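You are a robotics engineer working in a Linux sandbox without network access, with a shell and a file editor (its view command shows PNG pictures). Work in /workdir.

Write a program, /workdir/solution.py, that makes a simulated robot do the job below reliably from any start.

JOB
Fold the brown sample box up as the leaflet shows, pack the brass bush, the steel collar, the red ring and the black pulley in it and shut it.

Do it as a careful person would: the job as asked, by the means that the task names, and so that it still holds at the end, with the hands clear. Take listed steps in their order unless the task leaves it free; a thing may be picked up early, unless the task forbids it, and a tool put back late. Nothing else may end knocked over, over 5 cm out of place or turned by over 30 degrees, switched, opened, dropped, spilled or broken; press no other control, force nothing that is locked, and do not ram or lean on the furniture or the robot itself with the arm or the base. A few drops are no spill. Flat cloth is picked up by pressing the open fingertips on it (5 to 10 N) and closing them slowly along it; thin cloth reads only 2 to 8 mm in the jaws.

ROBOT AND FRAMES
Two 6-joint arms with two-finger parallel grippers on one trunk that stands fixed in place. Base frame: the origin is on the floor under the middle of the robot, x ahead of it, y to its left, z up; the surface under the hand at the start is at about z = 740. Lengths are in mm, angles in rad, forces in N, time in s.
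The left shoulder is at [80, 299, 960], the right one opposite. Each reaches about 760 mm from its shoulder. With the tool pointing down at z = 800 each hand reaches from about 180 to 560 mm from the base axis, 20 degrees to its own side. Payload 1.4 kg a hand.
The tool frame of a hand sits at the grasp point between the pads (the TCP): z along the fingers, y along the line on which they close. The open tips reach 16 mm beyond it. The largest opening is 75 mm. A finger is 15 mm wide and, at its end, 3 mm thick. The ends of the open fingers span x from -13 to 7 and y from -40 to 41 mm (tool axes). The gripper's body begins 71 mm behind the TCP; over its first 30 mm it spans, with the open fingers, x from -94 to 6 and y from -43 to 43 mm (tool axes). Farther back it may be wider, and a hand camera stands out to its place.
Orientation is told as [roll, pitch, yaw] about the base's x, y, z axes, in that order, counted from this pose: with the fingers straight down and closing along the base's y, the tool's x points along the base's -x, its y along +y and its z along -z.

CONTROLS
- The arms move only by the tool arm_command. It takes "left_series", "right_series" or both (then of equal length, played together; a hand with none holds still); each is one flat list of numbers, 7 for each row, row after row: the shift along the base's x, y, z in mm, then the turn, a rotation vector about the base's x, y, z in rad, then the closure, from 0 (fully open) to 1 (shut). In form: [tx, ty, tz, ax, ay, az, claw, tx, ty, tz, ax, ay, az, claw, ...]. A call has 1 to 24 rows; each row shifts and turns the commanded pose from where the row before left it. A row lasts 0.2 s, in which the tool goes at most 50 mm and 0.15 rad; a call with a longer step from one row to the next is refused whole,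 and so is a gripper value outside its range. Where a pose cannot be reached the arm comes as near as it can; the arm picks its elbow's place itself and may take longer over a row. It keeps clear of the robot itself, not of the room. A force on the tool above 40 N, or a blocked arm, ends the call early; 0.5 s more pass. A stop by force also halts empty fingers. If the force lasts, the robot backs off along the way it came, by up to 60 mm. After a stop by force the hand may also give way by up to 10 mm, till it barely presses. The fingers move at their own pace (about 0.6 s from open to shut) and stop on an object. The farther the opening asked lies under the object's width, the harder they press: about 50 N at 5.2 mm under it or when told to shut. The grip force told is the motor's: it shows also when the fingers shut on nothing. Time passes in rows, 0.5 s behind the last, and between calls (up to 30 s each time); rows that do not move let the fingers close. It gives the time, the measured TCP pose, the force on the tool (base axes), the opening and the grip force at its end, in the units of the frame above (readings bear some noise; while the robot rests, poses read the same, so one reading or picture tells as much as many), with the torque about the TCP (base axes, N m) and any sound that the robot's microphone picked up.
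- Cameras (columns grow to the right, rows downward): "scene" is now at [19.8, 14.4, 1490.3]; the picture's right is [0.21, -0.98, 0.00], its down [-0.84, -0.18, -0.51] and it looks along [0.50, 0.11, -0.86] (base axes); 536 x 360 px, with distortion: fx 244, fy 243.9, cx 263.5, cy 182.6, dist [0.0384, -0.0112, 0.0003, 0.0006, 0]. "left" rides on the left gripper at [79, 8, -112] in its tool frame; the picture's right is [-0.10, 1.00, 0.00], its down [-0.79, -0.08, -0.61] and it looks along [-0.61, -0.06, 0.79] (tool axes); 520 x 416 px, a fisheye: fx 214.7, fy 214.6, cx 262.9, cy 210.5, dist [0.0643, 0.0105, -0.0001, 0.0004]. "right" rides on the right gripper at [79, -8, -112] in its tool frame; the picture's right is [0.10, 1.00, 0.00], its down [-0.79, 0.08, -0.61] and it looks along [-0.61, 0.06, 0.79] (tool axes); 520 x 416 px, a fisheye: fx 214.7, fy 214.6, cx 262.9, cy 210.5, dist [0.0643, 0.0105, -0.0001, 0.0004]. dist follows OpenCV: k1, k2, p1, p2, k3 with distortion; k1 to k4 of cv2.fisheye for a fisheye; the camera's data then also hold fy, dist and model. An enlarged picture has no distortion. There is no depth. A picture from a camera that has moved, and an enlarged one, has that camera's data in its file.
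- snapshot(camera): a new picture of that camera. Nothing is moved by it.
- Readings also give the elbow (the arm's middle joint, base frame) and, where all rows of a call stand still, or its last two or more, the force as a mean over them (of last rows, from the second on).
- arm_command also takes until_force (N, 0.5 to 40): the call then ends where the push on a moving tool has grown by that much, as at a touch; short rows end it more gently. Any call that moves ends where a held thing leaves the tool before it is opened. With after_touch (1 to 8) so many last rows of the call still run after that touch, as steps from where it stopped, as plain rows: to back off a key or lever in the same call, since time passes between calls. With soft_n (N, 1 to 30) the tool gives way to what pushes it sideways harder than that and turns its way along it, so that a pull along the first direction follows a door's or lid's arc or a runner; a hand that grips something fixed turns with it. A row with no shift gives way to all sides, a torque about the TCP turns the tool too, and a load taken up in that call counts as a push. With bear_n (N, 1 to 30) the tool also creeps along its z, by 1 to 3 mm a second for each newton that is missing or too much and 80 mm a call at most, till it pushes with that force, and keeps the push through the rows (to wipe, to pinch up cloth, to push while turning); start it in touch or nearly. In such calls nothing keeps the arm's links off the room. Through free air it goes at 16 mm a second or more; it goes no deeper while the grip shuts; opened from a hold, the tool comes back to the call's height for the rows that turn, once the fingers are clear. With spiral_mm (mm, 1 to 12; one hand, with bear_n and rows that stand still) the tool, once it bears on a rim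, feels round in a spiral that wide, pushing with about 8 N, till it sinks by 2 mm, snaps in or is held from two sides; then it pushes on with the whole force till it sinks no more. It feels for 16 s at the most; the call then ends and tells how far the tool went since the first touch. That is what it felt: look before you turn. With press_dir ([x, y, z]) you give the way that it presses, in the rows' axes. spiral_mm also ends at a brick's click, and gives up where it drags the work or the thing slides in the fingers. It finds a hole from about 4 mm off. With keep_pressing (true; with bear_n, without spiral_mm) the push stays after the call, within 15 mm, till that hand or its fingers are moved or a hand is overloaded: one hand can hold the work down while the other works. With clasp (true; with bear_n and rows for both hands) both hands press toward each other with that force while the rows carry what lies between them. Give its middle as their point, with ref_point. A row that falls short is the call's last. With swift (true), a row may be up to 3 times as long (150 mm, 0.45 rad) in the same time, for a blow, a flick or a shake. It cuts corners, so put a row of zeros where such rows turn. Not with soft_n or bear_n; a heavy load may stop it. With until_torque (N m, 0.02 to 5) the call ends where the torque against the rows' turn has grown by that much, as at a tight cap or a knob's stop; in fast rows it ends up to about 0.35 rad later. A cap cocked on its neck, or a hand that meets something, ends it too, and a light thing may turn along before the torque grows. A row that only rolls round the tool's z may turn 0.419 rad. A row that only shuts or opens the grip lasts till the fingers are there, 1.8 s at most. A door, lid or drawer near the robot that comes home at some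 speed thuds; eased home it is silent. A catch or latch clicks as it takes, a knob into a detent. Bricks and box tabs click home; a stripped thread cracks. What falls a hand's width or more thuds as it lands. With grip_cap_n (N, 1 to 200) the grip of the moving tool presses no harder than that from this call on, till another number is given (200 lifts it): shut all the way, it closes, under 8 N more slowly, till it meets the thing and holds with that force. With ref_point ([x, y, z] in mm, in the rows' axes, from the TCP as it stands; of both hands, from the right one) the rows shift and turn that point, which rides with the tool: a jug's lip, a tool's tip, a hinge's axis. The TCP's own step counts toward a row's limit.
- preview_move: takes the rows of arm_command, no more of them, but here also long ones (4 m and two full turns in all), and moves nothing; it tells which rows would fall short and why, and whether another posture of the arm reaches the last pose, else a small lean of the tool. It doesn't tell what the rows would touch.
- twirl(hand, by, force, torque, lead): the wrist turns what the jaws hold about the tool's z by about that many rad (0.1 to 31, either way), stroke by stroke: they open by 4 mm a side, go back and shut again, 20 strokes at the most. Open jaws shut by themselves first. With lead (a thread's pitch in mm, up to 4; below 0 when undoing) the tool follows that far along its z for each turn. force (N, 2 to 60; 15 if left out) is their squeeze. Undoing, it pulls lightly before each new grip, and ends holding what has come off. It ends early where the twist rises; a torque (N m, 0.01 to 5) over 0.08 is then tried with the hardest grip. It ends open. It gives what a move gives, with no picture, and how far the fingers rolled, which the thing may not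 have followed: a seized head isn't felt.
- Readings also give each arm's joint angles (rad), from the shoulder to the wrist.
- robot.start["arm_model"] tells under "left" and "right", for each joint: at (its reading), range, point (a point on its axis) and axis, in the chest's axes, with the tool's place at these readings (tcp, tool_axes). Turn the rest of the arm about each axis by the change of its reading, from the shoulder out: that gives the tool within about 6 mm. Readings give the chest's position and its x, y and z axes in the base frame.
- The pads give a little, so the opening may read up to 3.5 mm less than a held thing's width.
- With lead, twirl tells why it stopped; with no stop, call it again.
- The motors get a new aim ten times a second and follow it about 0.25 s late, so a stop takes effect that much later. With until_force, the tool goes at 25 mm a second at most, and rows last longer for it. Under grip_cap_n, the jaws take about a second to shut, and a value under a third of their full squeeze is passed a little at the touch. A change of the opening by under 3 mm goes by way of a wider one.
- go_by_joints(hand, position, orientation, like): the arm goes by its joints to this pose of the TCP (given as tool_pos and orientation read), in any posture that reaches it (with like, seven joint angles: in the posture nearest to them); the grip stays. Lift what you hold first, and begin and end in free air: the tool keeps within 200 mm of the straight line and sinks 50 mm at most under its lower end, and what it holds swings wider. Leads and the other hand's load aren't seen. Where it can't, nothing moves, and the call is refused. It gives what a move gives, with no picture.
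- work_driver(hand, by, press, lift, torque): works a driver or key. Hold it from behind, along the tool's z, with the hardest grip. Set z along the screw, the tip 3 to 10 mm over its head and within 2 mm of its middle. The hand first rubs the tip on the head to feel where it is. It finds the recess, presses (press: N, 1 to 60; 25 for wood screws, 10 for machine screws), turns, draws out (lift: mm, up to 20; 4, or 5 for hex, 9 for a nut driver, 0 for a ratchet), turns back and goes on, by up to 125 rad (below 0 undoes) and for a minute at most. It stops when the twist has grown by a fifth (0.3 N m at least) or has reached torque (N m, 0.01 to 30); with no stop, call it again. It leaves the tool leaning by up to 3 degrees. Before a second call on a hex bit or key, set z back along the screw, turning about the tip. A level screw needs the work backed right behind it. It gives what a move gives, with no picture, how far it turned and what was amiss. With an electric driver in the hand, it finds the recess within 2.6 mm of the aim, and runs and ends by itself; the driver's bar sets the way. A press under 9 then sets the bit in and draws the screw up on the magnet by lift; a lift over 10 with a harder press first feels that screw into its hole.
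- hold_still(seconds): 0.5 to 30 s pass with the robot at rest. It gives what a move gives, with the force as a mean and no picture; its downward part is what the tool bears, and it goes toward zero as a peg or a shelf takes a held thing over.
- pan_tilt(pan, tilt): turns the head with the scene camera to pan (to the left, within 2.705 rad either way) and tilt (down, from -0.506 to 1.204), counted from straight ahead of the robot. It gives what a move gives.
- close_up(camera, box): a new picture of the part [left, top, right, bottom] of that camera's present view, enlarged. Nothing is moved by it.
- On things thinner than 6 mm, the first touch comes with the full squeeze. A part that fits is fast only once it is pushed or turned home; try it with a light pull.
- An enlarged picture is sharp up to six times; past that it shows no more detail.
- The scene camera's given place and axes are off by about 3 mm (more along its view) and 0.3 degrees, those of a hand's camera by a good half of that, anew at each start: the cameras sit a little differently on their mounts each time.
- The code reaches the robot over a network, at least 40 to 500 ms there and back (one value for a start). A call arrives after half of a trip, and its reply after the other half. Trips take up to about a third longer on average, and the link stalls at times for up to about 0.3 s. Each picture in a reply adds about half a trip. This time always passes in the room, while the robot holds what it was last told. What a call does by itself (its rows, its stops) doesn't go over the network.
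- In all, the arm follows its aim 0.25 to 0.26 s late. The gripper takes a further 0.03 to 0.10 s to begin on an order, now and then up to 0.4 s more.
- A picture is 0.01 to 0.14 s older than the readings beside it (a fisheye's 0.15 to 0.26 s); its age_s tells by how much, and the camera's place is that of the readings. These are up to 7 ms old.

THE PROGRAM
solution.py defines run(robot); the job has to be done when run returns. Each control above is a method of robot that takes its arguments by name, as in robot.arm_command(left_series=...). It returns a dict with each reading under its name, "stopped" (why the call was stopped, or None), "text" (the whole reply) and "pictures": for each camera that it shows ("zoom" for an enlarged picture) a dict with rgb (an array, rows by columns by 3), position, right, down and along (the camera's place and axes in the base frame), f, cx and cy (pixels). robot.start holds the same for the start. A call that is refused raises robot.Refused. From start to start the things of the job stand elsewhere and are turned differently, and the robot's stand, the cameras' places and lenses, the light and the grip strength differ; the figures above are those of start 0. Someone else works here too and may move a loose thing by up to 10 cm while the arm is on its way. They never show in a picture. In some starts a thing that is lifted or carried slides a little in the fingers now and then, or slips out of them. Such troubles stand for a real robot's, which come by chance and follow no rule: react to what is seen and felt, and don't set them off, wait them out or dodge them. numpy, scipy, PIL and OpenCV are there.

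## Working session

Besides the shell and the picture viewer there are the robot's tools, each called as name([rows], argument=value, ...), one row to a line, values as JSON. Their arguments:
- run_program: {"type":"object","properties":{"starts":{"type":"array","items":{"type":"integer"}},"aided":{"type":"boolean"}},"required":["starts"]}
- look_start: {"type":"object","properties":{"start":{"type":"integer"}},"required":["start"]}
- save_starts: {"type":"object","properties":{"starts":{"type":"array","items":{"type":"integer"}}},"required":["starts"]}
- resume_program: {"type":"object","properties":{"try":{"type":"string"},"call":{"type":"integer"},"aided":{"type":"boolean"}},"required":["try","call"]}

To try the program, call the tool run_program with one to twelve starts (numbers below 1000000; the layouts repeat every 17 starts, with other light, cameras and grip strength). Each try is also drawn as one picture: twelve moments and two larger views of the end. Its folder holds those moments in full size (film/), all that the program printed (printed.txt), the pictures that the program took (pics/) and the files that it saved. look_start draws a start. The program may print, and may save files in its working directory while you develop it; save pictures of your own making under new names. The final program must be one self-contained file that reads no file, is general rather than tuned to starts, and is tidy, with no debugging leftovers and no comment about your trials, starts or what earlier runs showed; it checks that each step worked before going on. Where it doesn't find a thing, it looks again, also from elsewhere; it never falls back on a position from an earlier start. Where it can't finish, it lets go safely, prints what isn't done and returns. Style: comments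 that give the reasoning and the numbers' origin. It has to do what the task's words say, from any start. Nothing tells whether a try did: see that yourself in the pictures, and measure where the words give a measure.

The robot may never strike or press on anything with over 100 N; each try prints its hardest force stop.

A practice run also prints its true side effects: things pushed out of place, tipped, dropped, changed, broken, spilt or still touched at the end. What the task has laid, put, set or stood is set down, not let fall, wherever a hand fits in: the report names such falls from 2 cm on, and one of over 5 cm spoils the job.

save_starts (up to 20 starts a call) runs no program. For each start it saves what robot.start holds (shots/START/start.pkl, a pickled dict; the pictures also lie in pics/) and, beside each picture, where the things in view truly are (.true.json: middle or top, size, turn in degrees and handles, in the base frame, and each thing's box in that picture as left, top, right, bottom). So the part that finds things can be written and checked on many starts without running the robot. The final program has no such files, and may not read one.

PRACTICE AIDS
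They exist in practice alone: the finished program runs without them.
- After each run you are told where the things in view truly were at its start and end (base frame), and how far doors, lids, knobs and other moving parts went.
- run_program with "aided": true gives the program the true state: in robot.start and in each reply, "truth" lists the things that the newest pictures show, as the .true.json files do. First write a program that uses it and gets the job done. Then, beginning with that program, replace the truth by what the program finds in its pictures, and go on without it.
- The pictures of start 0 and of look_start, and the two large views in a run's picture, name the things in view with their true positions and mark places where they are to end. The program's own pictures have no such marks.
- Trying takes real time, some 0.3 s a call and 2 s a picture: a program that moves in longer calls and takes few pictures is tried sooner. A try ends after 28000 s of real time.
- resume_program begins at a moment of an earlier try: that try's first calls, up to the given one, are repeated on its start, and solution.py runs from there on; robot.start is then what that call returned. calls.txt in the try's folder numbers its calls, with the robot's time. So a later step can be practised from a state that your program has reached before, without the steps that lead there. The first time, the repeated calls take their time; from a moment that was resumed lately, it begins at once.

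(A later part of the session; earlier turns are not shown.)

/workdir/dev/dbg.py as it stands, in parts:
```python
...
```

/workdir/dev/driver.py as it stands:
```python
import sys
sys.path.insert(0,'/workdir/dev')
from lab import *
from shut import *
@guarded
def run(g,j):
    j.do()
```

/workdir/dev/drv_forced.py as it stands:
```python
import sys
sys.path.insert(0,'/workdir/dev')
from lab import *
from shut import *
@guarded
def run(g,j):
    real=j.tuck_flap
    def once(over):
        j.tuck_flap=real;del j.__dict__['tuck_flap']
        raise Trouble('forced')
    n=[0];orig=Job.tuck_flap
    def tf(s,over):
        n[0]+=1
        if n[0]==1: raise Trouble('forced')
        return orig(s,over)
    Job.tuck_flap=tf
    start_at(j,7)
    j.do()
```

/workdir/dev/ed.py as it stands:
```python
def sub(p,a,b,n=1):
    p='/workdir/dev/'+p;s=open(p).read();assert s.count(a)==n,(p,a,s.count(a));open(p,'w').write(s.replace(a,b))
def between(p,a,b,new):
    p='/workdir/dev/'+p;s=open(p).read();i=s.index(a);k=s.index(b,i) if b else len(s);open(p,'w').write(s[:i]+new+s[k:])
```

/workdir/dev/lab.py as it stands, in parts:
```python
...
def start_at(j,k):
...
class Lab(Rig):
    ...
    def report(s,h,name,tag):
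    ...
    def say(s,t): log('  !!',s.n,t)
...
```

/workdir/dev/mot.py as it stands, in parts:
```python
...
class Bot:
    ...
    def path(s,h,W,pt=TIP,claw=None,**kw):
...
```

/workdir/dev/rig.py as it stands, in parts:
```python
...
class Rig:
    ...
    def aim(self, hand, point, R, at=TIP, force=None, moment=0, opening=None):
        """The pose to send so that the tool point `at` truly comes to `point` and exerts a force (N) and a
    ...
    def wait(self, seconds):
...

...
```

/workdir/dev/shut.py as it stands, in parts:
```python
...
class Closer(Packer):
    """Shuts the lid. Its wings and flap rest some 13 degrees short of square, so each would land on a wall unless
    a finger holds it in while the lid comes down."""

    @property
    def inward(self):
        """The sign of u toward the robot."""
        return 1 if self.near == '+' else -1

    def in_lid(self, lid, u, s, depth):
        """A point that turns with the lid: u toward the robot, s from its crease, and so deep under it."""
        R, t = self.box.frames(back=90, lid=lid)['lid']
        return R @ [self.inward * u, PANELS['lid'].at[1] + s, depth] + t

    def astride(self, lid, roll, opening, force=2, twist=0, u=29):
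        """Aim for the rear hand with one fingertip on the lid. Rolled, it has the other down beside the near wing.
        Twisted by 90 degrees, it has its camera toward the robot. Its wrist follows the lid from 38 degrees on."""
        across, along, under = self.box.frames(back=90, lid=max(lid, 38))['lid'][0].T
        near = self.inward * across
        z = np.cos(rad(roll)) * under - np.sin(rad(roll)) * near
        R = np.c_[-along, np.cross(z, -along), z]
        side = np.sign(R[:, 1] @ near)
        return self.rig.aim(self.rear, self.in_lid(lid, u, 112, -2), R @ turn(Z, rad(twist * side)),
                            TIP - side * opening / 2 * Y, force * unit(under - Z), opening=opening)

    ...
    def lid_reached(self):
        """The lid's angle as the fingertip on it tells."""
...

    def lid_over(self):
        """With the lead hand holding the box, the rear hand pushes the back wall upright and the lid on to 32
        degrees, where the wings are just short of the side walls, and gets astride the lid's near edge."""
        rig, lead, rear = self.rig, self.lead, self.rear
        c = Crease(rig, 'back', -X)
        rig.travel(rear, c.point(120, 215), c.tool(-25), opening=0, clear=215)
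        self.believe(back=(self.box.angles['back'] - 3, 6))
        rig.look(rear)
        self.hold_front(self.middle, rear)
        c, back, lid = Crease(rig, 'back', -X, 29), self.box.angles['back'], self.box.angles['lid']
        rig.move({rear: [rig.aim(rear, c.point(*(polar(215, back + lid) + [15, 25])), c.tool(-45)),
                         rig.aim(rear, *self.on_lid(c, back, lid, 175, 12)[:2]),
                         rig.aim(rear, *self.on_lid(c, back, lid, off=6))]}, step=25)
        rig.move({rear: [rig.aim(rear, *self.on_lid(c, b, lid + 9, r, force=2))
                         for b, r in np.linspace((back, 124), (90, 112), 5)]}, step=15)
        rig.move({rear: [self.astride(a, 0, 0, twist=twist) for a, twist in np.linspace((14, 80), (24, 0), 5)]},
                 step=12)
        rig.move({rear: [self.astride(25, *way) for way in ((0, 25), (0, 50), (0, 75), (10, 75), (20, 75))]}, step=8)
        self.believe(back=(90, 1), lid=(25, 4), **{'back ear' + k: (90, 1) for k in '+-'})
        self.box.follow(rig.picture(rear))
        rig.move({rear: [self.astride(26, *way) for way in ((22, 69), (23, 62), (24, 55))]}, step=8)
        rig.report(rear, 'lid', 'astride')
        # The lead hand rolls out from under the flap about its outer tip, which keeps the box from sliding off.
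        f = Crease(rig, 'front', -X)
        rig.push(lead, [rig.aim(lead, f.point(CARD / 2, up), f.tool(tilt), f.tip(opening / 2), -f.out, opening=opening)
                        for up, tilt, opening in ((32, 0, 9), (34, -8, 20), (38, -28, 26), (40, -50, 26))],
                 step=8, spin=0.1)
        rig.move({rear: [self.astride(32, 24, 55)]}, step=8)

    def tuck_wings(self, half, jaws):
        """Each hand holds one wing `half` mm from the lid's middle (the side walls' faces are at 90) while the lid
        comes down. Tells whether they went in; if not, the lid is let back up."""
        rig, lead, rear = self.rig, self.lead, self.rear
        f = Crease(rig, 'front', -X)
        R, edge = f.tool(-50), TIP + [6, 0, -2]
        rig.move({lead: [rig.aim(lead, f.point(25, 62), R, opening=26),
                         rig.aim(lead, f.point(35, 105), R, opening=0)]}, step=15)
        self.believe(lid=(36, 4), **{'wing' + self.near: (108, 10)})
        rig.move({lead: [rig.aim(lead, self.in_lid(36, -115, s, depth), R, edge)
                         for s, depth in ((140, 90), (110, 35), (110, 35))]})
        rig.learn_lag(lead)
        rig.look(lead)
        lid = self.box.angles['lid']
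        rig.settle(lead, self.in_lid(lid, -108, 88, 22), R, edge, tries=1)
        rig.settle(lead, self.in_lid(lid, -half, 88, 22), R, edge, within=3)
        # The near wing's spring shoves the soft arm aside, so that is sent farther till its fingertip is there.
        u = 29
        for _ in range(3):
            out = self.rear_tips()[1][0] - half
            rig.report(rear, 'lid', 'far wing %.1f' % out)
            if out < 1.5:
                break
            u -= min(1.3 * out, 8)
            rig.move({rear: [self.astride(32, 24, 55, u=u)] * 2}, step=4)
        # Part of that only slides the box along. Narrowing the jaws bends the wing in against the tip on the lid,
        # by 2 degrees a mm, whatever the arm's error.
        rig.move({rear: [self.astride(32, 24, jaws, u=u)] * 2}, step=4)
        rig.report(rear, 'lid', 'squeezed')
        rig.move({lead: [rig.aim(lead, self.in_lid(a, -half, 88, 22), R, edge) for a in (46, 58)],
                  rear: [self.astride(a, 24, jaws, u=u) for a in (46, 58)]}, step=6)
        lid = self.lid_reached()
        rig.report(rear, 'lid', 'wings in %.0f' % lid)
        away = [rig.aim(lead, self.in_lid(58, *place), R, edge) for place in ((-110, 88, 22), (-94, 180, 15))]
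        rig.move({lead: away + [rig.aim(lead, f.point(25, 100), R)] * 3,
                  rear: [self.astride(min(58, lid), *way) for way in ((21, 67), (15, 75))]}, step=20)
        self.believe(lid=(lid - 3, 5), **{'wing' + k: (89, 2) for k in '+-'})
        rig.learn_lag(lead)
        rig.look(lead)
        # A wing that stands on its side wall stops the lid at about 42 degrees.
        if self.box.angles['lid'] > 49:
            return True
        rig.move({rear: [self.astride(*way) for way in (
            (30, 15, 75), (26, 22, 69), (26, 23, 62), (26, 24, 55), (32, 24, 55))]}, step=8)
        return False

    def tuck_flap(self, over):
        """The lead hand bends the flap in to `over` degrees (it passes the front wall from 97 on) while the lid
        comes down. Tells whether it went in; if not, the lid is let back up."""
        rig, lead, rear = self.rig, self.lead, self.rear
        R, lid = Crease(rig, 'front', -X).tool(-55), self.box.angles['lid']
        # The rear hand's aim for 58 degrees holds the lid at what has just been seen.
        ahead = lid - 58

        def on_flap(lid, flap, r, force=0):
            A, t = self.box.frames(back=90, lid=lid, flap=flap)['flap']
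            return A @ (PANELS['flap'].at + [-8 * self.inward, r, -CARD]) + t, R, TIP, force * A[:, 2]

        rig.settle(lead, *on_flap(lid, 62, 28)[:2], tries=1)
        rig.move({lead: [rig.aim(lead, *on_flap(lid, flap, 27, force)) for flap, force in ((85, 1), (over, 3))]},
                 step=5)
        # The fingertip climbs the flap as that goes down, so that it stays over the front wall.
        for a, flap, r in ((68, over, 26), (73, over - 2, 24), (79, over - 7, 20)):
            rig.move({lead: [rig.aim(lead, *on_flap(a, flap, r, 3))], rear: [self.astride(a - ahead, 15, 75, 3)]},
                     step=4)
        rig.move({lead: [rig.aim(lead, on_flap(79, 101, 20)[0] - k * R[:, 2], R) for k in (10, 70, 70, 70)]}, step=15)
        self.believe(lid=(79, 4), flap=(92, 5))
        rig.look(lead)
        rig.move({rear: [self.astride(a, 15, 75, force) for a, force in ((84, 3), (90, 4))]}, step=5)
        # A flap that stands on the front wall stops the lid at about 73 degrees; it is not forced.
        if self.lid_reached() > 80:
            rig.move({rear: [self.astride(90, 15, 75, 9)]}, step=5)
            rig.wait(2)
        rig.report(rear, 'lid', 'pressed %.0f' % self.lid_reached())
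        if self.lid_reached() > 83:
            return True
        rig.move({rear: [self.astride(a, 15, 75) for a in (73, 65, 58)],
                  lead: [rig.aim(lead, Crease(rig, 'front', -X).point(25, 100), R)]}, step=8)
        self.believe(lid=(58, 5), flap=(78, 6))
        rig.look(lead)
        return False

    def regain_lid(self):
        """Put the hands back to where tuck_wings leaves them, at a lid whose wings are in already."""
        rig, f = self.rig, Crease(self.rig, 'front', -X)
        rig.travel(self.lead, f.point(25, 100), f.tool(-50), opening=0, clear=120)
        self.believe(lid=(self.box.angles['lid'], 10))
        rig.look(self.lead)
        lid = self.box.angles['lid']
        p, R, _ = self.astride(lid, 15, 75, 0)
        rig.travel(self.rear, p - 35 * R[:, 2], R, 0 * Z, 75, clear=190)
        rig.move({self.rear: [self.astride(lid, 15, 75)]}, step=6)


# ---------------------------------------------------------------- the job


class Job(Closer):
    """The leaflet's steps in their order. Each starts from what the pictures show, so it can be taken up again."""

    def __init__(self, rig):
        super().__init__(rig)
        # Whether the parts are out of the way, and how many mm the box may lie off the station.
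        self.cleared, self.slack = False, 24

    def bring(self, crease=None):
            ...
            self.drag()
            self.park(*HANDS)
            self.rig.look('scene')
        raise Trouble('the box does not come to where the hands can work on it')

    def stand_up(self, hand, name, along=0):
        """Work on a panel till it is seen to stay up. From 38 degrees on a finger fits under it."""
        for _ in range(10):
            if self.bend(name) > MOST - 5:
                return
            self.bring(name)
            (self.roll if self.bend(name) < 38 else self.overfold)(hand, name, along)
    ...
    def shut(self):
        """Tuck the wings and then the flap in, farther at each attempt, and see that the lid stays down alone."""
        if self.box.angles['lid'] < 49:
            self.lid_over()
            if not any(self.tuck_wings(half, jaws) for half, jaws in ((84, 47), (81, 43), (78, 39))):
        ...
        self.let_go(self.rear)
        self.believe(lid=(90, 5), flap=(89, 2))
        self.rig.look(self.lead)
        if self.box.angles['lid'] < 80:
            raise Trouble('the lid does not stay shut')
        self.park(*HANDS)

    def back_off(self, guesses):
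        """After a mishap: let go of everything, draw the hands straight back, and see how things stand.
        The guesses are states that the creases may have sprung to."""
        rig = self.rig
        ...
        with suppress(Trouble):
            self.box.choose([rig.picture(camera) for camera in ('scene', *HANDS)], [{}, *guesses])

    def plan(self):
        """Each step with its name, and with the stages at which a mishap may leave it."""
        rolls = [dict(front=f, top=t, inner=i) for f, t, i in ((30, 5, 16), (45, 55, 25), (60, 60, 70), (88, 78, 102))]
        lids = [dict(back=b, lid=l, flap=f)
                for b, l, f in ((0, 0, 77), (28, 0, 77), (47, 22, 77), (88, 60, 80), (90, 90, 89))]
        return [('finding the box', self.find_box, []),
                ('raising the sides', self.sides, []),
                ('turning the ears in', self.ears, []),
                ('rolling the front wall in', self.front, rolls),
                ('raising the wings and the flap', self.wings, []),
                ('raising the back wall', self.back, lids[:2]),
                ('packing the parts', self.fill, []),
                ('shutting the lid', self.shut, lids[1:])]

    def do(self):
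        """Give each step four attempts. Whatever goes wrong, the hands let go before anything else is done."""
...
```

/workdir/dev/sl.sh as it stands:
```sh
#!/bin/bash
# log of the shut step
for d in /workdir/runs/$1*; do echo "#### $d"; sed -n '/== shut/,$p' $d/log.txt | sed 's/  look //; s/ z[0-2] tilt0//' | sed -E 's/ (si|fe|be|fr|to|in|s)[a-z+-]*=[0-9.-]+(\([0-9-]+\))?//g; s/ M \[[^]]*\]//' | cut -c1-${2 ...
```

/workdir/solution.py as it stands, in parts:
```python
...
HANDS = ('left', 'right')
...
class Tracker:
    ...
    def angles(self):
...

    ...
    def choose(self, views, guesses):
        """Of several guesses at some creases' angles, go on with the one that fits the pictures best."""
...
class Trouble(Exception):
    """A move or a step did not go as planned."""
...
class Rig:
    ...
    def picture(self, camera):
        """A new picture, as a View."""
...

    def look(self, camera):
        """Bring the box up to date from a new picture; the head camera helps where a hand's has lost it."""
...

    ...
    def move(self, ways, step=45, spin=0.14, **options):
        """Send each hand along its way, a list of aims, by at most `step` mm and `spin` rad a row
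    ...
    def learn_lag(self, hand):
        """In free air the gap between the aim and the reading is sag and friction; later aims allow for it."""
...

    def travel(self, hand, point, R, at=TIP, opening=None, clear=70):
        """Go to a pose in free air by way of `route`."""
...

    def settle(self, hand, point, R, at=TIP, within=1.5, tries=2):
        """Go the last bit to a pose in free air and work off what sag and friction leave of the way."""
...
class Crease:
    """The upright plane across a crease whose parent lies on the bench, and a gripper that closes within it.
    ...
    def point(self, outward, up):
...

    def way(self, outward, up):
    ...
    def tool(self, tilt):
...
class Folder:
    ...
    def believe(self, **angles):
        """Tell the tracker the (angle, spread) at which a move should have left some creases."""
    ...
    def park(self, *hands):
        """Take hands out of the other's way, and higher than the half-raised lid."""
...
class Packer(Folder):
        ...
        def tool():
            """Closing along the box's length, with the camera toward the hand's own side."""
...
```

View /workdir/v/a.png

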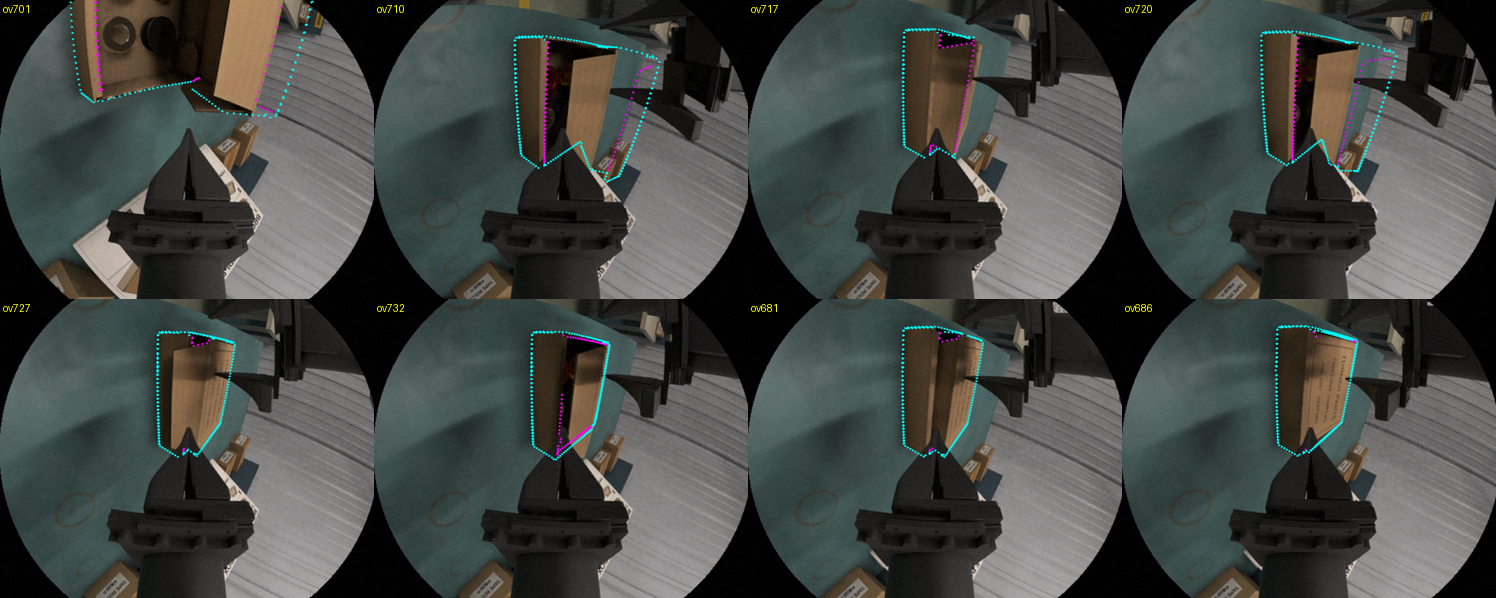

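```bash
cd /workdir; cat > /tmp/e.py <<'E'
from ed import *
f='shut.py'
sub(f,'''    def lid_over(self):''','''    @property
    def lid_seen(self):
        """The lid's angle as the pictures tell. A back wall that leans out takes as much off it."""
        return self.box.angles['lid'] + self.box.angles['back'] - 90

    def see_lid(self, **angles):
        """Look from the lead hand at the lid that the rear one holds."""
        self.believe(back=(90, 2), lid=(self.lid_reached() - 2, 5), **angles)
        self.rig.say('felt %.0f' % self.lid_reached())
        self.rig.look(self.lead)
        return self.lid_seen

    def lid_over(self):''')
sub(f,'''        self.believe(lid=(36, 4), **{'wing' + self.near: (108, 10)})
''','')
sub(f,'''        rig.look(lead)
        lid = self.box.angles['lid']
        rig.settle(lead, self.in_lid(lid, -108''','''        lid = self.see_lid(**{'wing' + self.near: (108, 10)})
        rig.settle(lead, self.in_lid(lid, -108''')
sub(f,'''        self.believe(lid=(lid - 3, 5), **{'wing' + k: (89, 2) for k in '+-'})
        rig.learn_lag(lead)
        rig.look(lead)
        # A wing that stands on its side wall stops the lid at about 42 degrees.
        if self.box.angles['lid'] > 49:''','''        rig.learn_lag(lead)
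        # A wing that stands on its side wall stops the lid at about 42 degrees.
        if self.see_lid(**{'wing' + k: (89, 2) for k in '+-'}) > 49:''')
sub(f,'''        R, lid = Crease(rig, 'front', -X).tool(-55), self.box.angles['lid']
        # The rear hand's aim for 58 degrees holds the lid at what has just been seen.
        ahead = lid - 58
''','''        R, lid = Crease(rig, 'front', -X).tool(-55), self.lid_seen
        # The rear hand's aim for 58 degrees holds the lid at what has just been seen, unless it sticks lower down.
        ahead = min(lid - 58, 5)
''')
sub(f,"rig.settle(lead, *on_flap(lid, 62, 28)[:2], tries=1)","rig.settle(lead, *on_flap(lid, min(self.box.angles['flap'], 79) - 17, 28)[:2], tries=1)")
sub(f,'''        self.believe(lid=(79, 4), flap=(92, 5))
        rig.look(lead)
''','''        self.see_lid(flap=(92, 5))
''')
sub(f,'''        self.believe(lid=(58, 5), flap=(78, 6))
        rig.look(lead)
        return False''','''        self.see_lid(flap=(72, 12))
        return False''')
between(f,'''        rig.travel(self.lead, f.point(25, 100)''','''

# ---------------------------------------------------------------- the job''','''        rig.travel(self.lead, f.point(25, 100), f.tool(-50), opening=0, clear=160)
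        p, R, _ = self.astride(self.lid_seen, 15, 75, 0)
        rig.travel(self.rear, p - 35 * R[:, 2], R, 0 * Z, 75, clear=215)
        rig.move({self.rear: [self.astride(a, 15, 75) for a in (self.lid_seen, 58)]}, step=6)
        self.see_lid(flap=(self.box.angles['flap'], 10))
''')
sub(f,'''        if self.box.angles['lid'] < 49:
            self.lid_over()''','''        if self.lid_seen < 44:
            self.lid_over()''')
sub(f,'''        self.believe(lid=(90, 5), flap=(89, 2))
        self.rig.look(self.lead)
        if self.box.angles['lid'] < 80:
            raise Trouble('the lid does not stay shut')
        self.park(*HANDS)
''','''        self.park(*HANDS)
        self.believe(back=(90, 1), lid=(90, 3), flap=(89, 2))
        self.review(self.LIDS[1:-1])
        if self.lid_seen < 80:
            raise Trouble('the lid does not stay shut')

    def review(self, guesses):
        """See from all three cameras whether the creases are as believed, or have sprung to one of the guesses."""
        self.box.choose([self.rig.picture(camera) for camera in ('scene', *HANDS)], [{}, *guesses])
''')
sub(f,'''        """After a mishap: let go of everything, draw the hands straight back, and see how things stand.
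        The guesses are states that the creases may have sprung to."""''','''        """After a mishap: let go of everything, draw the hands straight back, and see how things stand."""''')
sub(f,"            self.box.choose([rig.picture(camera) for camera in ('scene', *HANDS)], [{}, *guesses])\n\n    def plan","            self.review(guesses)\n\n    def plan")
between(f,"        rolls = [dict(","        return [('finding the box'","")
sub(f,"self.front, rolls)","self.front, self.ROLLS)")
sub(f,"self.back, lids[:2])","self.back, self.LIDS[:2])")
sub(f,"self.shut, lids[1:])","self.shut, self.LIDS[1:])")
sub(f,'''so it can be taken up again."""
''','''so it can be taken up again."""
    # Stages at which the front wall and the lid come to rest if they are let go half-way.
    ROLLS = [dict(front=f, top=t, inner=i) for f, t, i in ((30, 5, 16), (45, 55, 25), (60, 60, 70), (88, 78, 102))]
    LIDS = [dict(back=b, lid=l, flap=f)
            for b, l, f in ((0, 0, 77), (28, 0, 77), (47, 22, 77), (78, 59, 40), (85, 62, 80), (90, 90, 89))]
''')
E
cd dev; PYTHONPATH=.:$PYTHONPATH python3 /tmp/e.py; cd ..; sed -n '/def regain_lid/,/^class Job/p' dev/shut.py; sed -n '/def plan/,/def do/p' dev/shut.py; cp dev/drv_forced.py solution.py
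```

```text
    def regain_lid(self):
        """Put the hands back to where tuck_wings leaves them, at a lid whose wings are in already."""
        rig, f = self.rig, Crease(self.rig, 'front', -X)
        rig.travel(self.lead, f.point(25, 100), f.tool(-50), opening=0, clear=160)
        p, R, _ = self.astride(self.lid_seen, 15, 75, 0)
        rig.travel(self.rear, p - 35 * R[:, 2], R, 0 * Z, 75, clear=215)
        rig.move({self.rear: [self.astride(a, 15, 75) for a in (self.lid_seen, 58)]}, step=6)
        self.see_lid(flap=(self.box.angles['flap'], 10))


# ---------------------------------------------------------------- the job


class Job(Closer):
    def plan(self):
        """Each step with its name, and with the stages at which a mishap may leave it."""
        return [('finding the box', self.find_box, []),
                ('raising the sides', self.sides, []),
                ('turning the ears in', self.ears, []),
                ('rolling the front wall in', self.front, self.ROLLS),
                ('raising the wings and the flap', self.wings, []),
                ('raising the back wall', self.back, self.LIDS[:2]),
                ('packing the parts', self.fill, []),
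                ('shutting the lid', self.shut, self.LIDS[1:])]

    def do(self):
```

resume_program(try="101_start260", call=645, aided=true)

```text
start 260: the program ran to its end; ended at 1319 s after 79 calls; force stops 0; side effects: none; picture: runs/106_start260/film.png
truly, at the start (base frame, mm): brown sample box middle [451.0, -155.0, 741.0], turned -14.0 degrees; brass bush middle [575.0, 259.0, 750.0], turned 77.0 degrees; brown sample box inside top [452.0, -153.0, 743.0], turned -14.0 degrees; steel collar middle [345.0, -394.0, 748.0], turned -113.0 degrees; red ring middle [648.0, -283.0, 749.0], turned -94.0 degrees; black pulley middle [490.0, 239.0, 749.0], turned 95.0 degrees; brown sample box left front ear middle [314.0, -227.0, 741.0], turned to -0.0 degrees (shut 90.0, open 0.0); brown sample box left side middle [339.0, -127.0, 741.0], turned to 0.0 degrees (shut 90.0, open 0.0); brown sample box front wall middle [427.0, -253.0, 741.0], turned to -0.0 degrees (shut 90.0, open 0.0); brown sample box wall top middle [420.0, -279.0, 741.0], turned to -0.0 degrees (shut 90.0, open 0.0); brown sample box inner wall middle [414.0, -306.0, 741.0], turned to 0.0 degrees (shut 90.0, open 0.0); brown sample box left back ear middle [363.0, -30.0, 741.0], turned to 0.0 degrees (shut 90.0, open 0.0); brown sample box right front ear middle [539.0, -282.0, 741.0], turned to -0.0 degrees (shut 90.0, open 0.0); brown sample box back wall middle [476.0, -57.0, 741.0], turned to -0.0 degrees (shut 90.0, open 0.0); brown sample box right side middle [563.0, -183.0, 741.0], turned to 0.0 degrees (shut 90.0, open 0.0); brown sample box right back ear middle [587.0, -86.0, 741.0], turned to 0.0 degrees (shut 90.0, open 0.0)
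truly, at the end (base frame, mm): brown sample box inside top [394.0, 5.0, 743.0], turned -2.0 degrees; brown sample box wall top middle [391.0, -70.0, 790.0], turned to 79.7 degrees (shut 90.0, open 0.0); brown sample box front wall middle [391.0, -74.0, 766.0], turned to 89.5 degrees (shut 90.0, open 0.0); brown sample box inner wall middle [392.0, -66.0, 767.0], turned to 99.3 degrees (shut 90.0, open 0.0); brown sample box back wall middle [397.0, 80.0, 766.0], turned to 90.4 degrees (shut 90.0, open 0.0); brown sample box left lid wing middle [307.0, 9.0, 768.0], turned to 87.8 degrees (shut 90.0, open 0.0); brown sample box left side middle [302.0, 7.0, 766.0], turned to 89.5 degrees (shut 90.0, open 0.0); brown sample box lid middle [394.0, 8.0, 786.0], turned to 92.2 degrees (shut 90.0, open 0.0); brown sample box right side middle [486.0, 0.0, 766.0], turned to 89.5 degrees (shut 90.0, open 0.0)
truly, parts that move: brown sample box left front ear turns from 90 (shut) to 0 (open) degrees: -0 at the start, -0 to 89.7 on the way, 89.6 at the end; brown sample box left side turns from 90 (shut) to 0 (open) degrees: 0 at the start, 0 to 89.5 on the way, 89.5 at the end; brown sample box front wall turns from 90 (shut) to 0 (open) degrees: -0 at the start, -0 to 89.6 on the way, 89.5 at the end; brown sample box wall top turns from 90 (shut) to 0 (open) degrees: -0 at the start, -0 to 80.2 on the way, 79.7 at the end; brown sample box inner wall turns from 90 (shut) to 0 (open) degrees: 0 at the start, 0 to 100.3 on the way, 99.3 at the end; brown sample box left back ear turns from 90 (shut) to 0 (open) degrees: 0 at the start, 0 to 90 on the way, 89.9 at the end; brown sample box right front ear turns from 90 (shut) to 0 (open) degrees: -0 at the start, -0 to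 -0 on the way, -0 at the end; brown sample box back wall turns from 90 (shut) to 0 (open) degrees: -0 at the start, -0 to 90.5 on the way, 90.4 at the end
The box is folded, packed and shut.
```

```bash
cd /workdir; cp dev/solution_100.py solution.py; dev/sl.sh 106 | sed -n '8,$p' | grep -v '#682 ' | sed -E 's/ t[0-9]+ box//; s/ w[+-]=[0-9]+\([0-9]+\)//g' | cut -c1-110
```

```text
  !! 663 felt 33
right 0.99 #664 386,-7,360 (true 383,-1,1) ba=90(90) li=33(33) fl=79(80)
    667 far wing 1.2 lid w54.6 g0 F [-0.9  2.1  1.9] ba=90.5 w-=80.5 fl=80.1 li=32.6 w+=98.2
    668 squeezed lid w46.8 g1 F [-0.3 -0.5  0.2] ba=90.5 w-=91.9 fl=80.1 li=33.0 w+=98.2
    669 wings in 58 lid w46.7 g0 F [-2.4  2.9  2.6] ba=90.5 w-=90.9 fl=80.1 li=57.2 w+=95.9
  !! 670 felt 58
right 0.99 #671 385,-11,1 (true 383,-2,2) ba=91(90) li=57(57) fl=79(80)
  ?? 671 forced
  !! 671 TROUBLE Trouble('forced') @ shut:272 <genexpr>:272 tf:14
  !! 682 == shut
left 0.99 #684 399,-5,355 (true 394,2,356) ba=41(41) li=26(26) fl=79(80)
right 0.93 #686 397,-5,354 (true 394,2,356) ba=42(41) li=25(26) fl=80(80)
    689 pinched front w8.8 g51 F [ 0.2  0.2 -0.3]
left 0.91 #695 400,-8,355 (true 394,1,356) ba=76(77) li=43(42) fl=81(80)
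    696 astride lid w55.0 g0 F [0.4 0.8 1.2] ba=79.0 w-=79.7 fl=80.1 li=43.3
  !! 700 felt 34
right 0.97 #701 399,-3,356 (true 395,2,357) ba=89(82) li=37(45) fl=80(80)
    704 far wing 1.6 lid w55.0 g0 F [-0.2  1.   0.9] ba=82.2 w-=79.7 fl=80.0 li=45.2 w+=99.2
    705 far wing 0.2 lid w55.0 g1 F [-0.7  0.1  0.2] ba=82.2 w-=79.7 fl=80.0 li=45.2 w+=99.2
    706 squeezed lid w47.0 g1 F [-1.9  0.8 -0.8] ba=82.1 w-=88.3 fl=80.0 li=45.7 w+=99.4
    707 wings in 59 lid w47.0 g0 F [-1.6  1.6  3.4] ba=90.6 w-=87.9 fl=80.0 li=58.5 w+=93.6
  !! 708 felt 58
right 0.98 #709 397,-7,357 (true 394,3,358) ba=91(90) li=58(58) fl=79(80)
  !! 715 felt 78
right 1.00 #716 396,-5,356 (true 394,3,358) ba=91(90) li=79(79) fl=92(97)
    719 pressed 91 lid w75.0 g0 F [1.2 0.7 9.7] ba=90.5 w-=87.8 fl=88.2 li=92.2 w+=87.8
scene 1.00 #724 400,-5,356 (true 394,3,358) ba=90(90) li=88(92) fl=89(88)
left 1.00 #724 400,-6,356 (true 394,3,358) ba=90(90) li=88(92) fl=89(88)
right 1.00 #724 400,-6,356 (true 394,3,358) ba=90(90) li=88(92) fl=89(88)
scene 0.59 #724 396,-5,356 (true 394,3,358) ba=28(90) li=0(92) fl=77(88)
left 0.92 #724 398,-4,356 (true 394,3,358) ba=49(90) li=13(92) fl=74(88)
right 0.88 #724 398,-5,356 (true 394,3,358) ba=52(90) li=14(92) fl=74(88)
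scene 1.00 #724 400,-5,356 (true 394,3,358) ba=91(90) li=86(92) fl=77(88)
left 1.00 #724 400,-5,356 (true 394,3,358) ba=91(90) li=87(92) fl=72(88)
right 1.00 #724 400,-6,356 (true 394,3,358) ba=91(90) li=88(92) fl=71(88)
scene 1.00 #724 400,-5,356 (true 394,3,358) ba=91(90) li=87(92) fl=40(88)
left 1.00 #724 400,-5,356 (true 394,3,358) ba=91(90) li=87(92) fl=39(88)
right 1.00 #724 400,-6,356 (true 394,3,358) ba=90(90) li=88(92) fl=21(88)
scene 1.00 #724 400,-4,356 (true 394,3,358) ba=92(90) li=85(92) fl=80(88)
left 1.00 #724 400,-5,356 (true 394,3,358) ba=92(90) li=86(92) fl=80(88)
right 1.00 #724 400,-5,356 (true 394,3,358) ba=91(90) li=87(92) fl=79(88)
END #724 400,-6,356 (true 394,3,358) ba=90(90) li=88(92) fl=21(88)
```

```bash
cd /workdir; cat > solution.py <<'E'
import sys
sys.path.insert(0,'/workdir/dev')
from lab import *
from shut import *
@guarded
def run(g,j):
    n=[0];orig=Job.tuck_flap
    def tf(s,over):
        n[0]+=1
        if n[0]>1: return orig(s,over)
        g.move({s.rear:[s.astride(a,15,75,f) for a,f in((70,2),(80,4),(90,6),(90,9))]},step=5);g.wait(3);g.report(s.rear,'lid','forced down')
        return True
    Job.tuck_flap=tf
    start_at(j,7)
    j.do()
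E
cp solution.py dev/drv_flapout.py
```

```text
(no output)
```

resume_program(try="101_start260", call=645, aided=true)

```text
start 260: the program ran to its end; ended at 1434 s after 129 calls; force stops 0; side effects: none; picture: runs/107_start260/film.png
truly, at the start (base frame, mm): brown sample box middle [451.0, -155.0, 741.0], turned -14.0 degrees; brass bush middle [575.0, 259.0, 750.0], turned 77.0 degrees; brown sample box inside top [452.0, -153.0, 743.0], turned -14.0 degrees; steel collar middle [345.0, -394.0, 748.0], turned -113.0 degrees; red ring middle [648.0, -283.0, 749.0], turned -94.0 degrees; black pulley middle [490.0, 239.0, 749.0], turned 95.0 degrees; brown sample box left front ear middle [314.0, -227.0, 741.0], turned to -0.0 degrees (shut 90.0, open 0.0); brown sample box left side middle [339.0, -127.0, 741.0], turned to 0.0 degrees (shut 90.0, open 0.0); brown sample box front wall middle [427.0, -253.0, 741.0], turned to -0.0 degrees (shut 90.0, open 0.0); brown sample box wall top middle [420.0, -279.0, 741.0], turned to -0.0 degrees (shut 90.0, open 0.0); brown sample box inner wall middle [414.0, -306.0, 741.0], turned to 0.0 degrees (shut 90.0, open 0.0); brown sample box left back ear middle [363.0, -30.0, 741.0], turned to 0.0 degrees (shut 90.0, open 0.0); brown sample box right front ear middle [539.0, -282.0, 741.0], turned to -0.0 degrees (shut 90.0, open 0.0); brown sample box back wall middle [476.0, -57.0, 741.0], turned to -0.0 degrees (shut 90.0, open 0.0); brown sample box right side middle [563.0, -183.0, 741.0], turned to 0.0 degrees (shut 90.0, open 0.0); brown sample box right back ear middle [587.0, -86.0, 741.0], turned to 0.0 degrees (shut 90.0, open 0.0)
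truly, at the end (base frame, mm): brown sample box middle [382.0, 24.0, 741.0], turned 6.0 degrees; brass bush middle [343.0, 51.0, 753.0], turned -2.0 degrees; brown sample box inside top [382.0, 26.0, 743.0], turned 6.0 degrees; steel collar middle [419.0, -7.0, 751.0], turned 30.0 degrees; red ring middle [353.0, -13.0, 752.0], turned -6.0 degrees; black pulley middle [410.0, 55.0, 752.0], turned 17.0 degrees; brown sample box left back ear middle [310.0, 90.0, 766.0], turned to 88.8 degrees (shut 90.0, open 0.0); brown sample box back wall middle [374.0, 105.0, 765.0], turned to 79.9 degrees (shut 90.0, open 0.0); brown sample box lid middle [379.0, 54.0, 835.0], turned to 59.9 degrees (shut 90.0, open 0.0); brown sample box wall top middle [391.0, -49.0, 790.0], turned to 80.1 degrees (shut 90.0, open 0.0); brown sample box lid flap middle [387.0, -19.0, 884.0], turned to 31.4 degrees (shut 90.0, open 0.0); brown sample box left lid wing middle [293.0, 31.0, 823.0], turned to 86.2 degrees (shut 90.0, open 0.0); brown sample box right back ear middle [439.0, 105.0, 766.0], turned to 88.8 degrees (shut 90.0, open 0.0); brown sample box front wall middle [391.0, -52.0, 766.0], turned to 89.5 degrees (shut 90.0, open 0.0); brown sample box inner wall middle [390.0, -45.0, 767.0], turned to 98.9 degrees (shut 90.0, open 0.0); brown sample box left side middle [291.0, 14.0, 766.0], turned to 89.0 degrees (shut 90.0, open 0.0)
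truly, parts that move: brown sample box left front ear turns from 90 (shut) to 0 (open) degrees: -0 at the start, -0 to 89.7 on the way, 89.7 at the end; brown sample box left side turns from 90 (shut) to 0 (open) degrees: 0 at the start, 0 to 89 on the way, 89 at the end; brown sample box front wall turns from 90 (shut) to 0 (open) degrees: -0 at the start, -0 to 89.7 on the way, 89.5 at the end; brown sample box wall top turns from 90 (shut) to 0 (open) degrees: -0 at the start, -0 to 80.2 on the way, 80.1 at the end; brown sample box inner wall turns from 90 (shut) to 0 (open) degrees: 0 at the start, 0 to 100.4 on the way, 98.9 at the end; brown sample box left back ear turns from 90 (shut) to 0 (open) degrees: 0 at the start, 0 to 90.3 on the way, 88.8 at the end; brown sample box right front ear turns from 90 (shut) to 0 (open) degrees: -0 at the start, -0 to -0 on the way, -0 at the end; brown sample box back wall turns from 90 (shut) to 0 (open) degrees: -0 at the start, -0 to 90.5 on the way, 79.9 at the end
Stopped (the lid does not stay shut). Not done: shutting the lid.
```

```bash
cd /workdir; cp dev/solution_100.py solution.py; dev/sl.sh 107 | sed -n '15,$p' | sed -E 's/ t[0-9]+ box//; s/ w[+-]=[0-9]+\([0-9]+\)//g' | awk '{k=$3} /^(scene|left|right)/{c[k]++; if(c[k]>3 && $1!="right") next} {print}' | cut -c1-105
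```

```text
    673 forced down lid w75.0 g0 F [-1.5  0.9 11.3] ba=90.5 w-=87.6 fl=12.3 li=87.5 w+=87.6
scene 0.87 #678 389,-12,2 (true 383,-2,3) ba=77(79) li=88(59) fl=87(36)
left 0.93 #678 384,-7,2 (true 383,-2,3) ba=92(79) li=37(59) fl=89(36)
right 0.99 #678 383,-4,2 (true 383,-2,3) ba=95(79) li=40(59) fl=101(36)
right 0.81 #678 386,-13,2 (true 383,-2,3) ba=45(79) li=0(59) fl=77(36)
right 1.00 #678 389,-12,2 (true 383,-2,3) ba=78(79) li=61(59) fl=34(36)
right 1.00 #678 389,-11,2 (true 383,-2,3) ba=78(79) li=60(59) fl=35(36)
right 0.99 #678 385,-3,2 (true 383,-2,3) ba=90(79) li=46(59) fl=63(36)
  ?? 678 the lid does not stay shut
  !! 678 TROUBLE Trouble('the lid does not stay shut') @ shut:279
scene 1.00 #683 389,-12,2 (true 383,-2,3) ba=77(79) li=61(59) fl=34(36)
left 0.98 #683 389,-12,2 (true 383,-2,3) ba=78(79) li=61(59) fl=34(36)
right 1.00 #683 389,-12,2 (true 383,-2,3) ba=78(79) li=61(59) fl=34(36)
right 0.79 #683 389,-12,2 (true 383,-2,3) ba=28(79) li=0(59) fl=77(36)
right 1.00 #683 389,-12,2 (true 383,-2,3) ba=78(79) li=61(59) fl=34(36)
right 1.00 #683 389,-12,2 (true 383,-2,3) ba=78(79) li=61(59) fl=35(36)
right 0.99 #683 387,-3,2 (true 383,-2,3) ba=89(79) li=47(59) fl=65(36)
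right 0.99 #683 388,-2,2 (true 383,-2,3) ba=88(79) li=48(59) fl=89(36)
  !! 683 == shut
  !! 686 felt 59
right 1.00 #687 387,-12,2 (true 383,-2,3) ba=90(84) li=61(68) fl=31(36)
  !! 693 felt 71
right 0.96 #694 387,-8,2 (true 384,2,4) ba=90(86) li=70(78) fl=94(84)
    697 pressed 86 lid w75.0 g0 F [-0.7  0.9 11.6] ba=90.5 w-=87.6 fl=11.9 li=87.6
scene 0.97 #702 390,-10,3 (true 384,2,4) ba=76(80) li=66(60) fl=88(34)
left 0.80 #702 390,-10,3 (true 384,2,4) ba=76(80) li=66(60) fl=88(34)
right 0.99 #702 390,-9,3 (true 384,2,4) ba=77(80) li=64(60) fl=87(34)
right 0.80 #702 387,-8,2 (true 384,2,4) ba=28(80) li=0(60) fl=77(34)
right 1.00 #702 389,-8,3 (true 384,2,4) ba=79(80) li=62(60) fl=33(34)
right 1.00 #702 389,-8,3 (true 384,2,4) ba=80(80) li=61(60) fl=34(34)
right 0.99 #702 386,4,3 (true 384,2,4) ba=89(80) li=49(60) fl=91(34)
  ?? 702 the lid does not stay shut
  !! 702 TROUBLE Trouble('the lid does not stay shut') @ shut:279
scene 1.00 #710 389,-7,3 (true 384,2,4) ba=79(80) li=62(60) fl=33(34)
left 0.98 #710 389,-7,3 (true 384,2,4) ba=80(80) li=61(60) fl=33(34)
right 1.00 #710 389,-8,3 (true 384,2,4) ba=80(80) li=61(60) fl=33(34)
right 0.79 #710 389,-8,3 (true 384,2,4) ba=28(80) li=0(60) fl=77(34)
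right 1.00 #710 389,-8,3 (true 384,2,4) ba=79(80) li=62(60) fl=33(34)
right 1.00 #710 389,-8,3 (true 384,2,4) ba=80(80) li=61(60) fl=33(34)
right 0.99 #710 389,-8,3 (true 384,2,4) ba=79(80) li=61(60) fl=79(34)
right 0.99 #710 390,-8,3 (true 384,2,4) ba=79(80) li=62(60) fl=88(34)
  !! 710 == shut
  !! 713 felt 60
right 1.00 #714 387,-7,3 (true 384,2,4) ba=90(84) li=62(69) fl=29(34)
  !! 720 felt 72
right 1.00 #721 386,-6,3 (true 384,5,5) ba=91(86) li=73(78) fl=92(90)
    722 pressed 72 lid w74.9 g0 F [-5.7  2.8 17.1] ba=85.8 w-=87.2 fl=89.7 li=78.4
  !! 723 felt 63
right 1.00 #724 386,-4,4 (true 384,5,5) ba=92(86) li=68(78) fl=72(89)
  !! 730 felt 79
right 1.00 #731 385,8,4 (true 382,20,5) ba=92(88) li=81(85) fl=92(50)
    734 pressed 87 lid w75.0 g0 F [-4.2 -0.3 12.4] ba=89.9 w-=87.6 fl=8.7 li=88.3
scene 0.87 #739 388,11,4 (true 382,20,5) ba=79(80) li=87(60) fl=87(31)
left 0.93 #739 387,13,4 (true 382,20,5) ba=100(80) li=29(60) fl=89(31)
right 0.98 #739 385,19,3 (true 382,20,5) ba=102(80) li=34(60) fl=105(31)
right 0.82 #739 384,9,3 (true 382,20,5) ba=47(80) li=0(60) fl=77(31)
right 1.00 #739 385,8,4 (true 382,20,5) ba=81(80) li=60(60) fl=31(31)
right 1.00 #739 388,11,4 (true 382,20,5) ba=80(80) li=60(60) fl=31(31)
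right 1.00 #739 386,12,4 (true 382,20,5) ba=79(80) li=61(60) fl=34(31)
  ?? 739 the lid does not stay shut
  !! 739 TROUBLE Trouble('the lid does not stay shut') @ shut:279
scene 1.00 #747 388,11,4 (true 382,20,5) ba=79(80) li=61(60) fl=31(31)
left 0.97 #747 388,11,4 (true 382,20,5) ba=80(80) li=61(60) fl=30(31)
right 1.00 #747 388,11,4 (true 382,20,5) ba=79(80) li=61(60) fl=31(31)
right 0.82 #747 385,8,3 (true 382,20,5) ba=45(80) li=0(60) fl=77(31)
right 1.00 #747 388,10,4 (true 382,20,5) ba=79(80) li=62(60) fl=30(31)
right 1.00 #747 388,10,4 (true 382,20,5) ba=79(80) li=61(60) fl=30(31)
right 0.99 #747 388,10,4 (true 382,20,5) ba=79(80) li=61(60) fl=74(31)
right 0.99 #747 388,10,4 (true 382,20,5) ba=78(80) li=62(60) fl=86(31)
  !! 747 == shut
  !! 750 felt 61
right 1.00 #751 386,11,4 (true 382,20,5) ba=90(84) li=62(68) fl=27(31)
  !! 757 felt 78
right 1.00 #758 386,14,5 (true 382,24,6) ba=91(86) li=79(83) fl=92(47)
    761 pressed 87 lid w75.0 g0 F [-1.5  0.1 13.2] ba=90.5 w-=87.6 fl=11.0 li=87.6
scene 0.87 #766 389,14,5 (true 382,24,6) ba=78(80) li=86(60) fl=88(31)
left 0.87 #766 385,19,5 (true 382,24,6) ba=80(80) li=43(60) fl=93(31)
right 0.99 #766 386,13,5 (true 382,24,6) ba=82(80) li=58(60) fl=92(31)
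right 0.82 #766 385,14,4 (true 382,24,6) ba=49(80) li=0(60) fl=77(31)
right 0.99 #766 387,14,5 (true 382,24,6) ba=81(80) li=59(60) fl=30(31)
right 1.00 #766 388,15,5 (true 382,24,6) ba=79(80) li=61(60) fl=31(31)
right 0.99 #766 388,15,5 (true 382,24,6) ba=79(80) li=61(60) fl=74(31)
  ?? 766 the lid does not stay shut
  !! 766 TROUBLE Trouble('the lid does not stay shut') @ shut:279
scene 1.00 #774 388,14,5 (true 382,24,6) ba=79(80) li=61(60) fl=31(31)
left 0.97 #774 388,15,5 (true 382,24,6) ba=79(80) li=61(60) fl=31(31)
right 1.00 #774 388,14,5 (true 382,24,6) ba=79(80) li=61(60) fl=31(31)
right 0.82 #774 386,13,4 (true 382,24,6) ba=49(80) li=0(60) fl=77(31)
right 1.00 #774 388,14,5 (true 382,24,6) ba=79(80) li=61(60) fl=30(31)
right 1.00 #774 388,14,5 (true 382,24,6) ba=79(80) li=61(60) fl=31(31)
right 0.99 #774 388,14,5 (true 382,24,6) ba=79(80) li=61(60) fl=75(31)
right 0.99 #774 388,14,5 (true 382,24,6) ba=78(80) li=62(60) fl=86(31)
END #774 388,14,5 (true 382,24,6) ba=79(80) li=61(60) fl=31(31)
```

```bash
cd /workdir; cat > /tmp/e.py <<'E'
from ed import *
f='shut.py'
sub(f,'''        """Each hand holds one wing `half` mm from the lid's middle (the side walls' faces are at 90) while the lid
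        comes down. Tells whether they went in; if not, the lid is let back up."""''','''        """Each hand holds one wing `half` mm from the lid's middle (the side walls' faces are at 90) while the lid
        comes down, the rear one with its jaws narrowed to `jaws` mm. Tells whether they went in; if not, the lid
        is let back up."""''')
sub(f,"by 2 degrees a mm, whatever the arm's error.","by 1.5 degrees a mm, whatever the arm's error.")
sub(f,"        away = [rig.aim(lead","        # The lead hand is near the end of its reach there, so it draws back toward the robot as it leaves.\n        away = [rig.aim(lead")
sub(f,'''        if self.lid_seen < 80:
            raise''','''        # With its flap not in, the lid springs up to 50 degrees, or sticks at 73 on the front wall.
        if self.lid_seen < 78:
            raise''')
sub(f,"self.lid_reached() - 2, 5)","self.lid_reached() - 1, 5)")
sub(f,'''        if self.lid_seen < 44:
            self.lid_over()''','''        # The wings reach the side walls at 42 degrees, so a lid that rests lower has them in already.
        if self.lid_seen < 44:
            self.lid_over()''')
E
cd dev; PYTHONPATH=.:$PYTHONPATH python3 /tmp/e.py; cd ..; cp dev/driver.py solution.py; python3 -c "print([s%17 for s in (400,401,402,403,404,405,406,407,408,409,413,414)])"
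```

```text
[9, 10, 11, 12, 13, 14, 15, 16, 0, 1, 5, 6]
```

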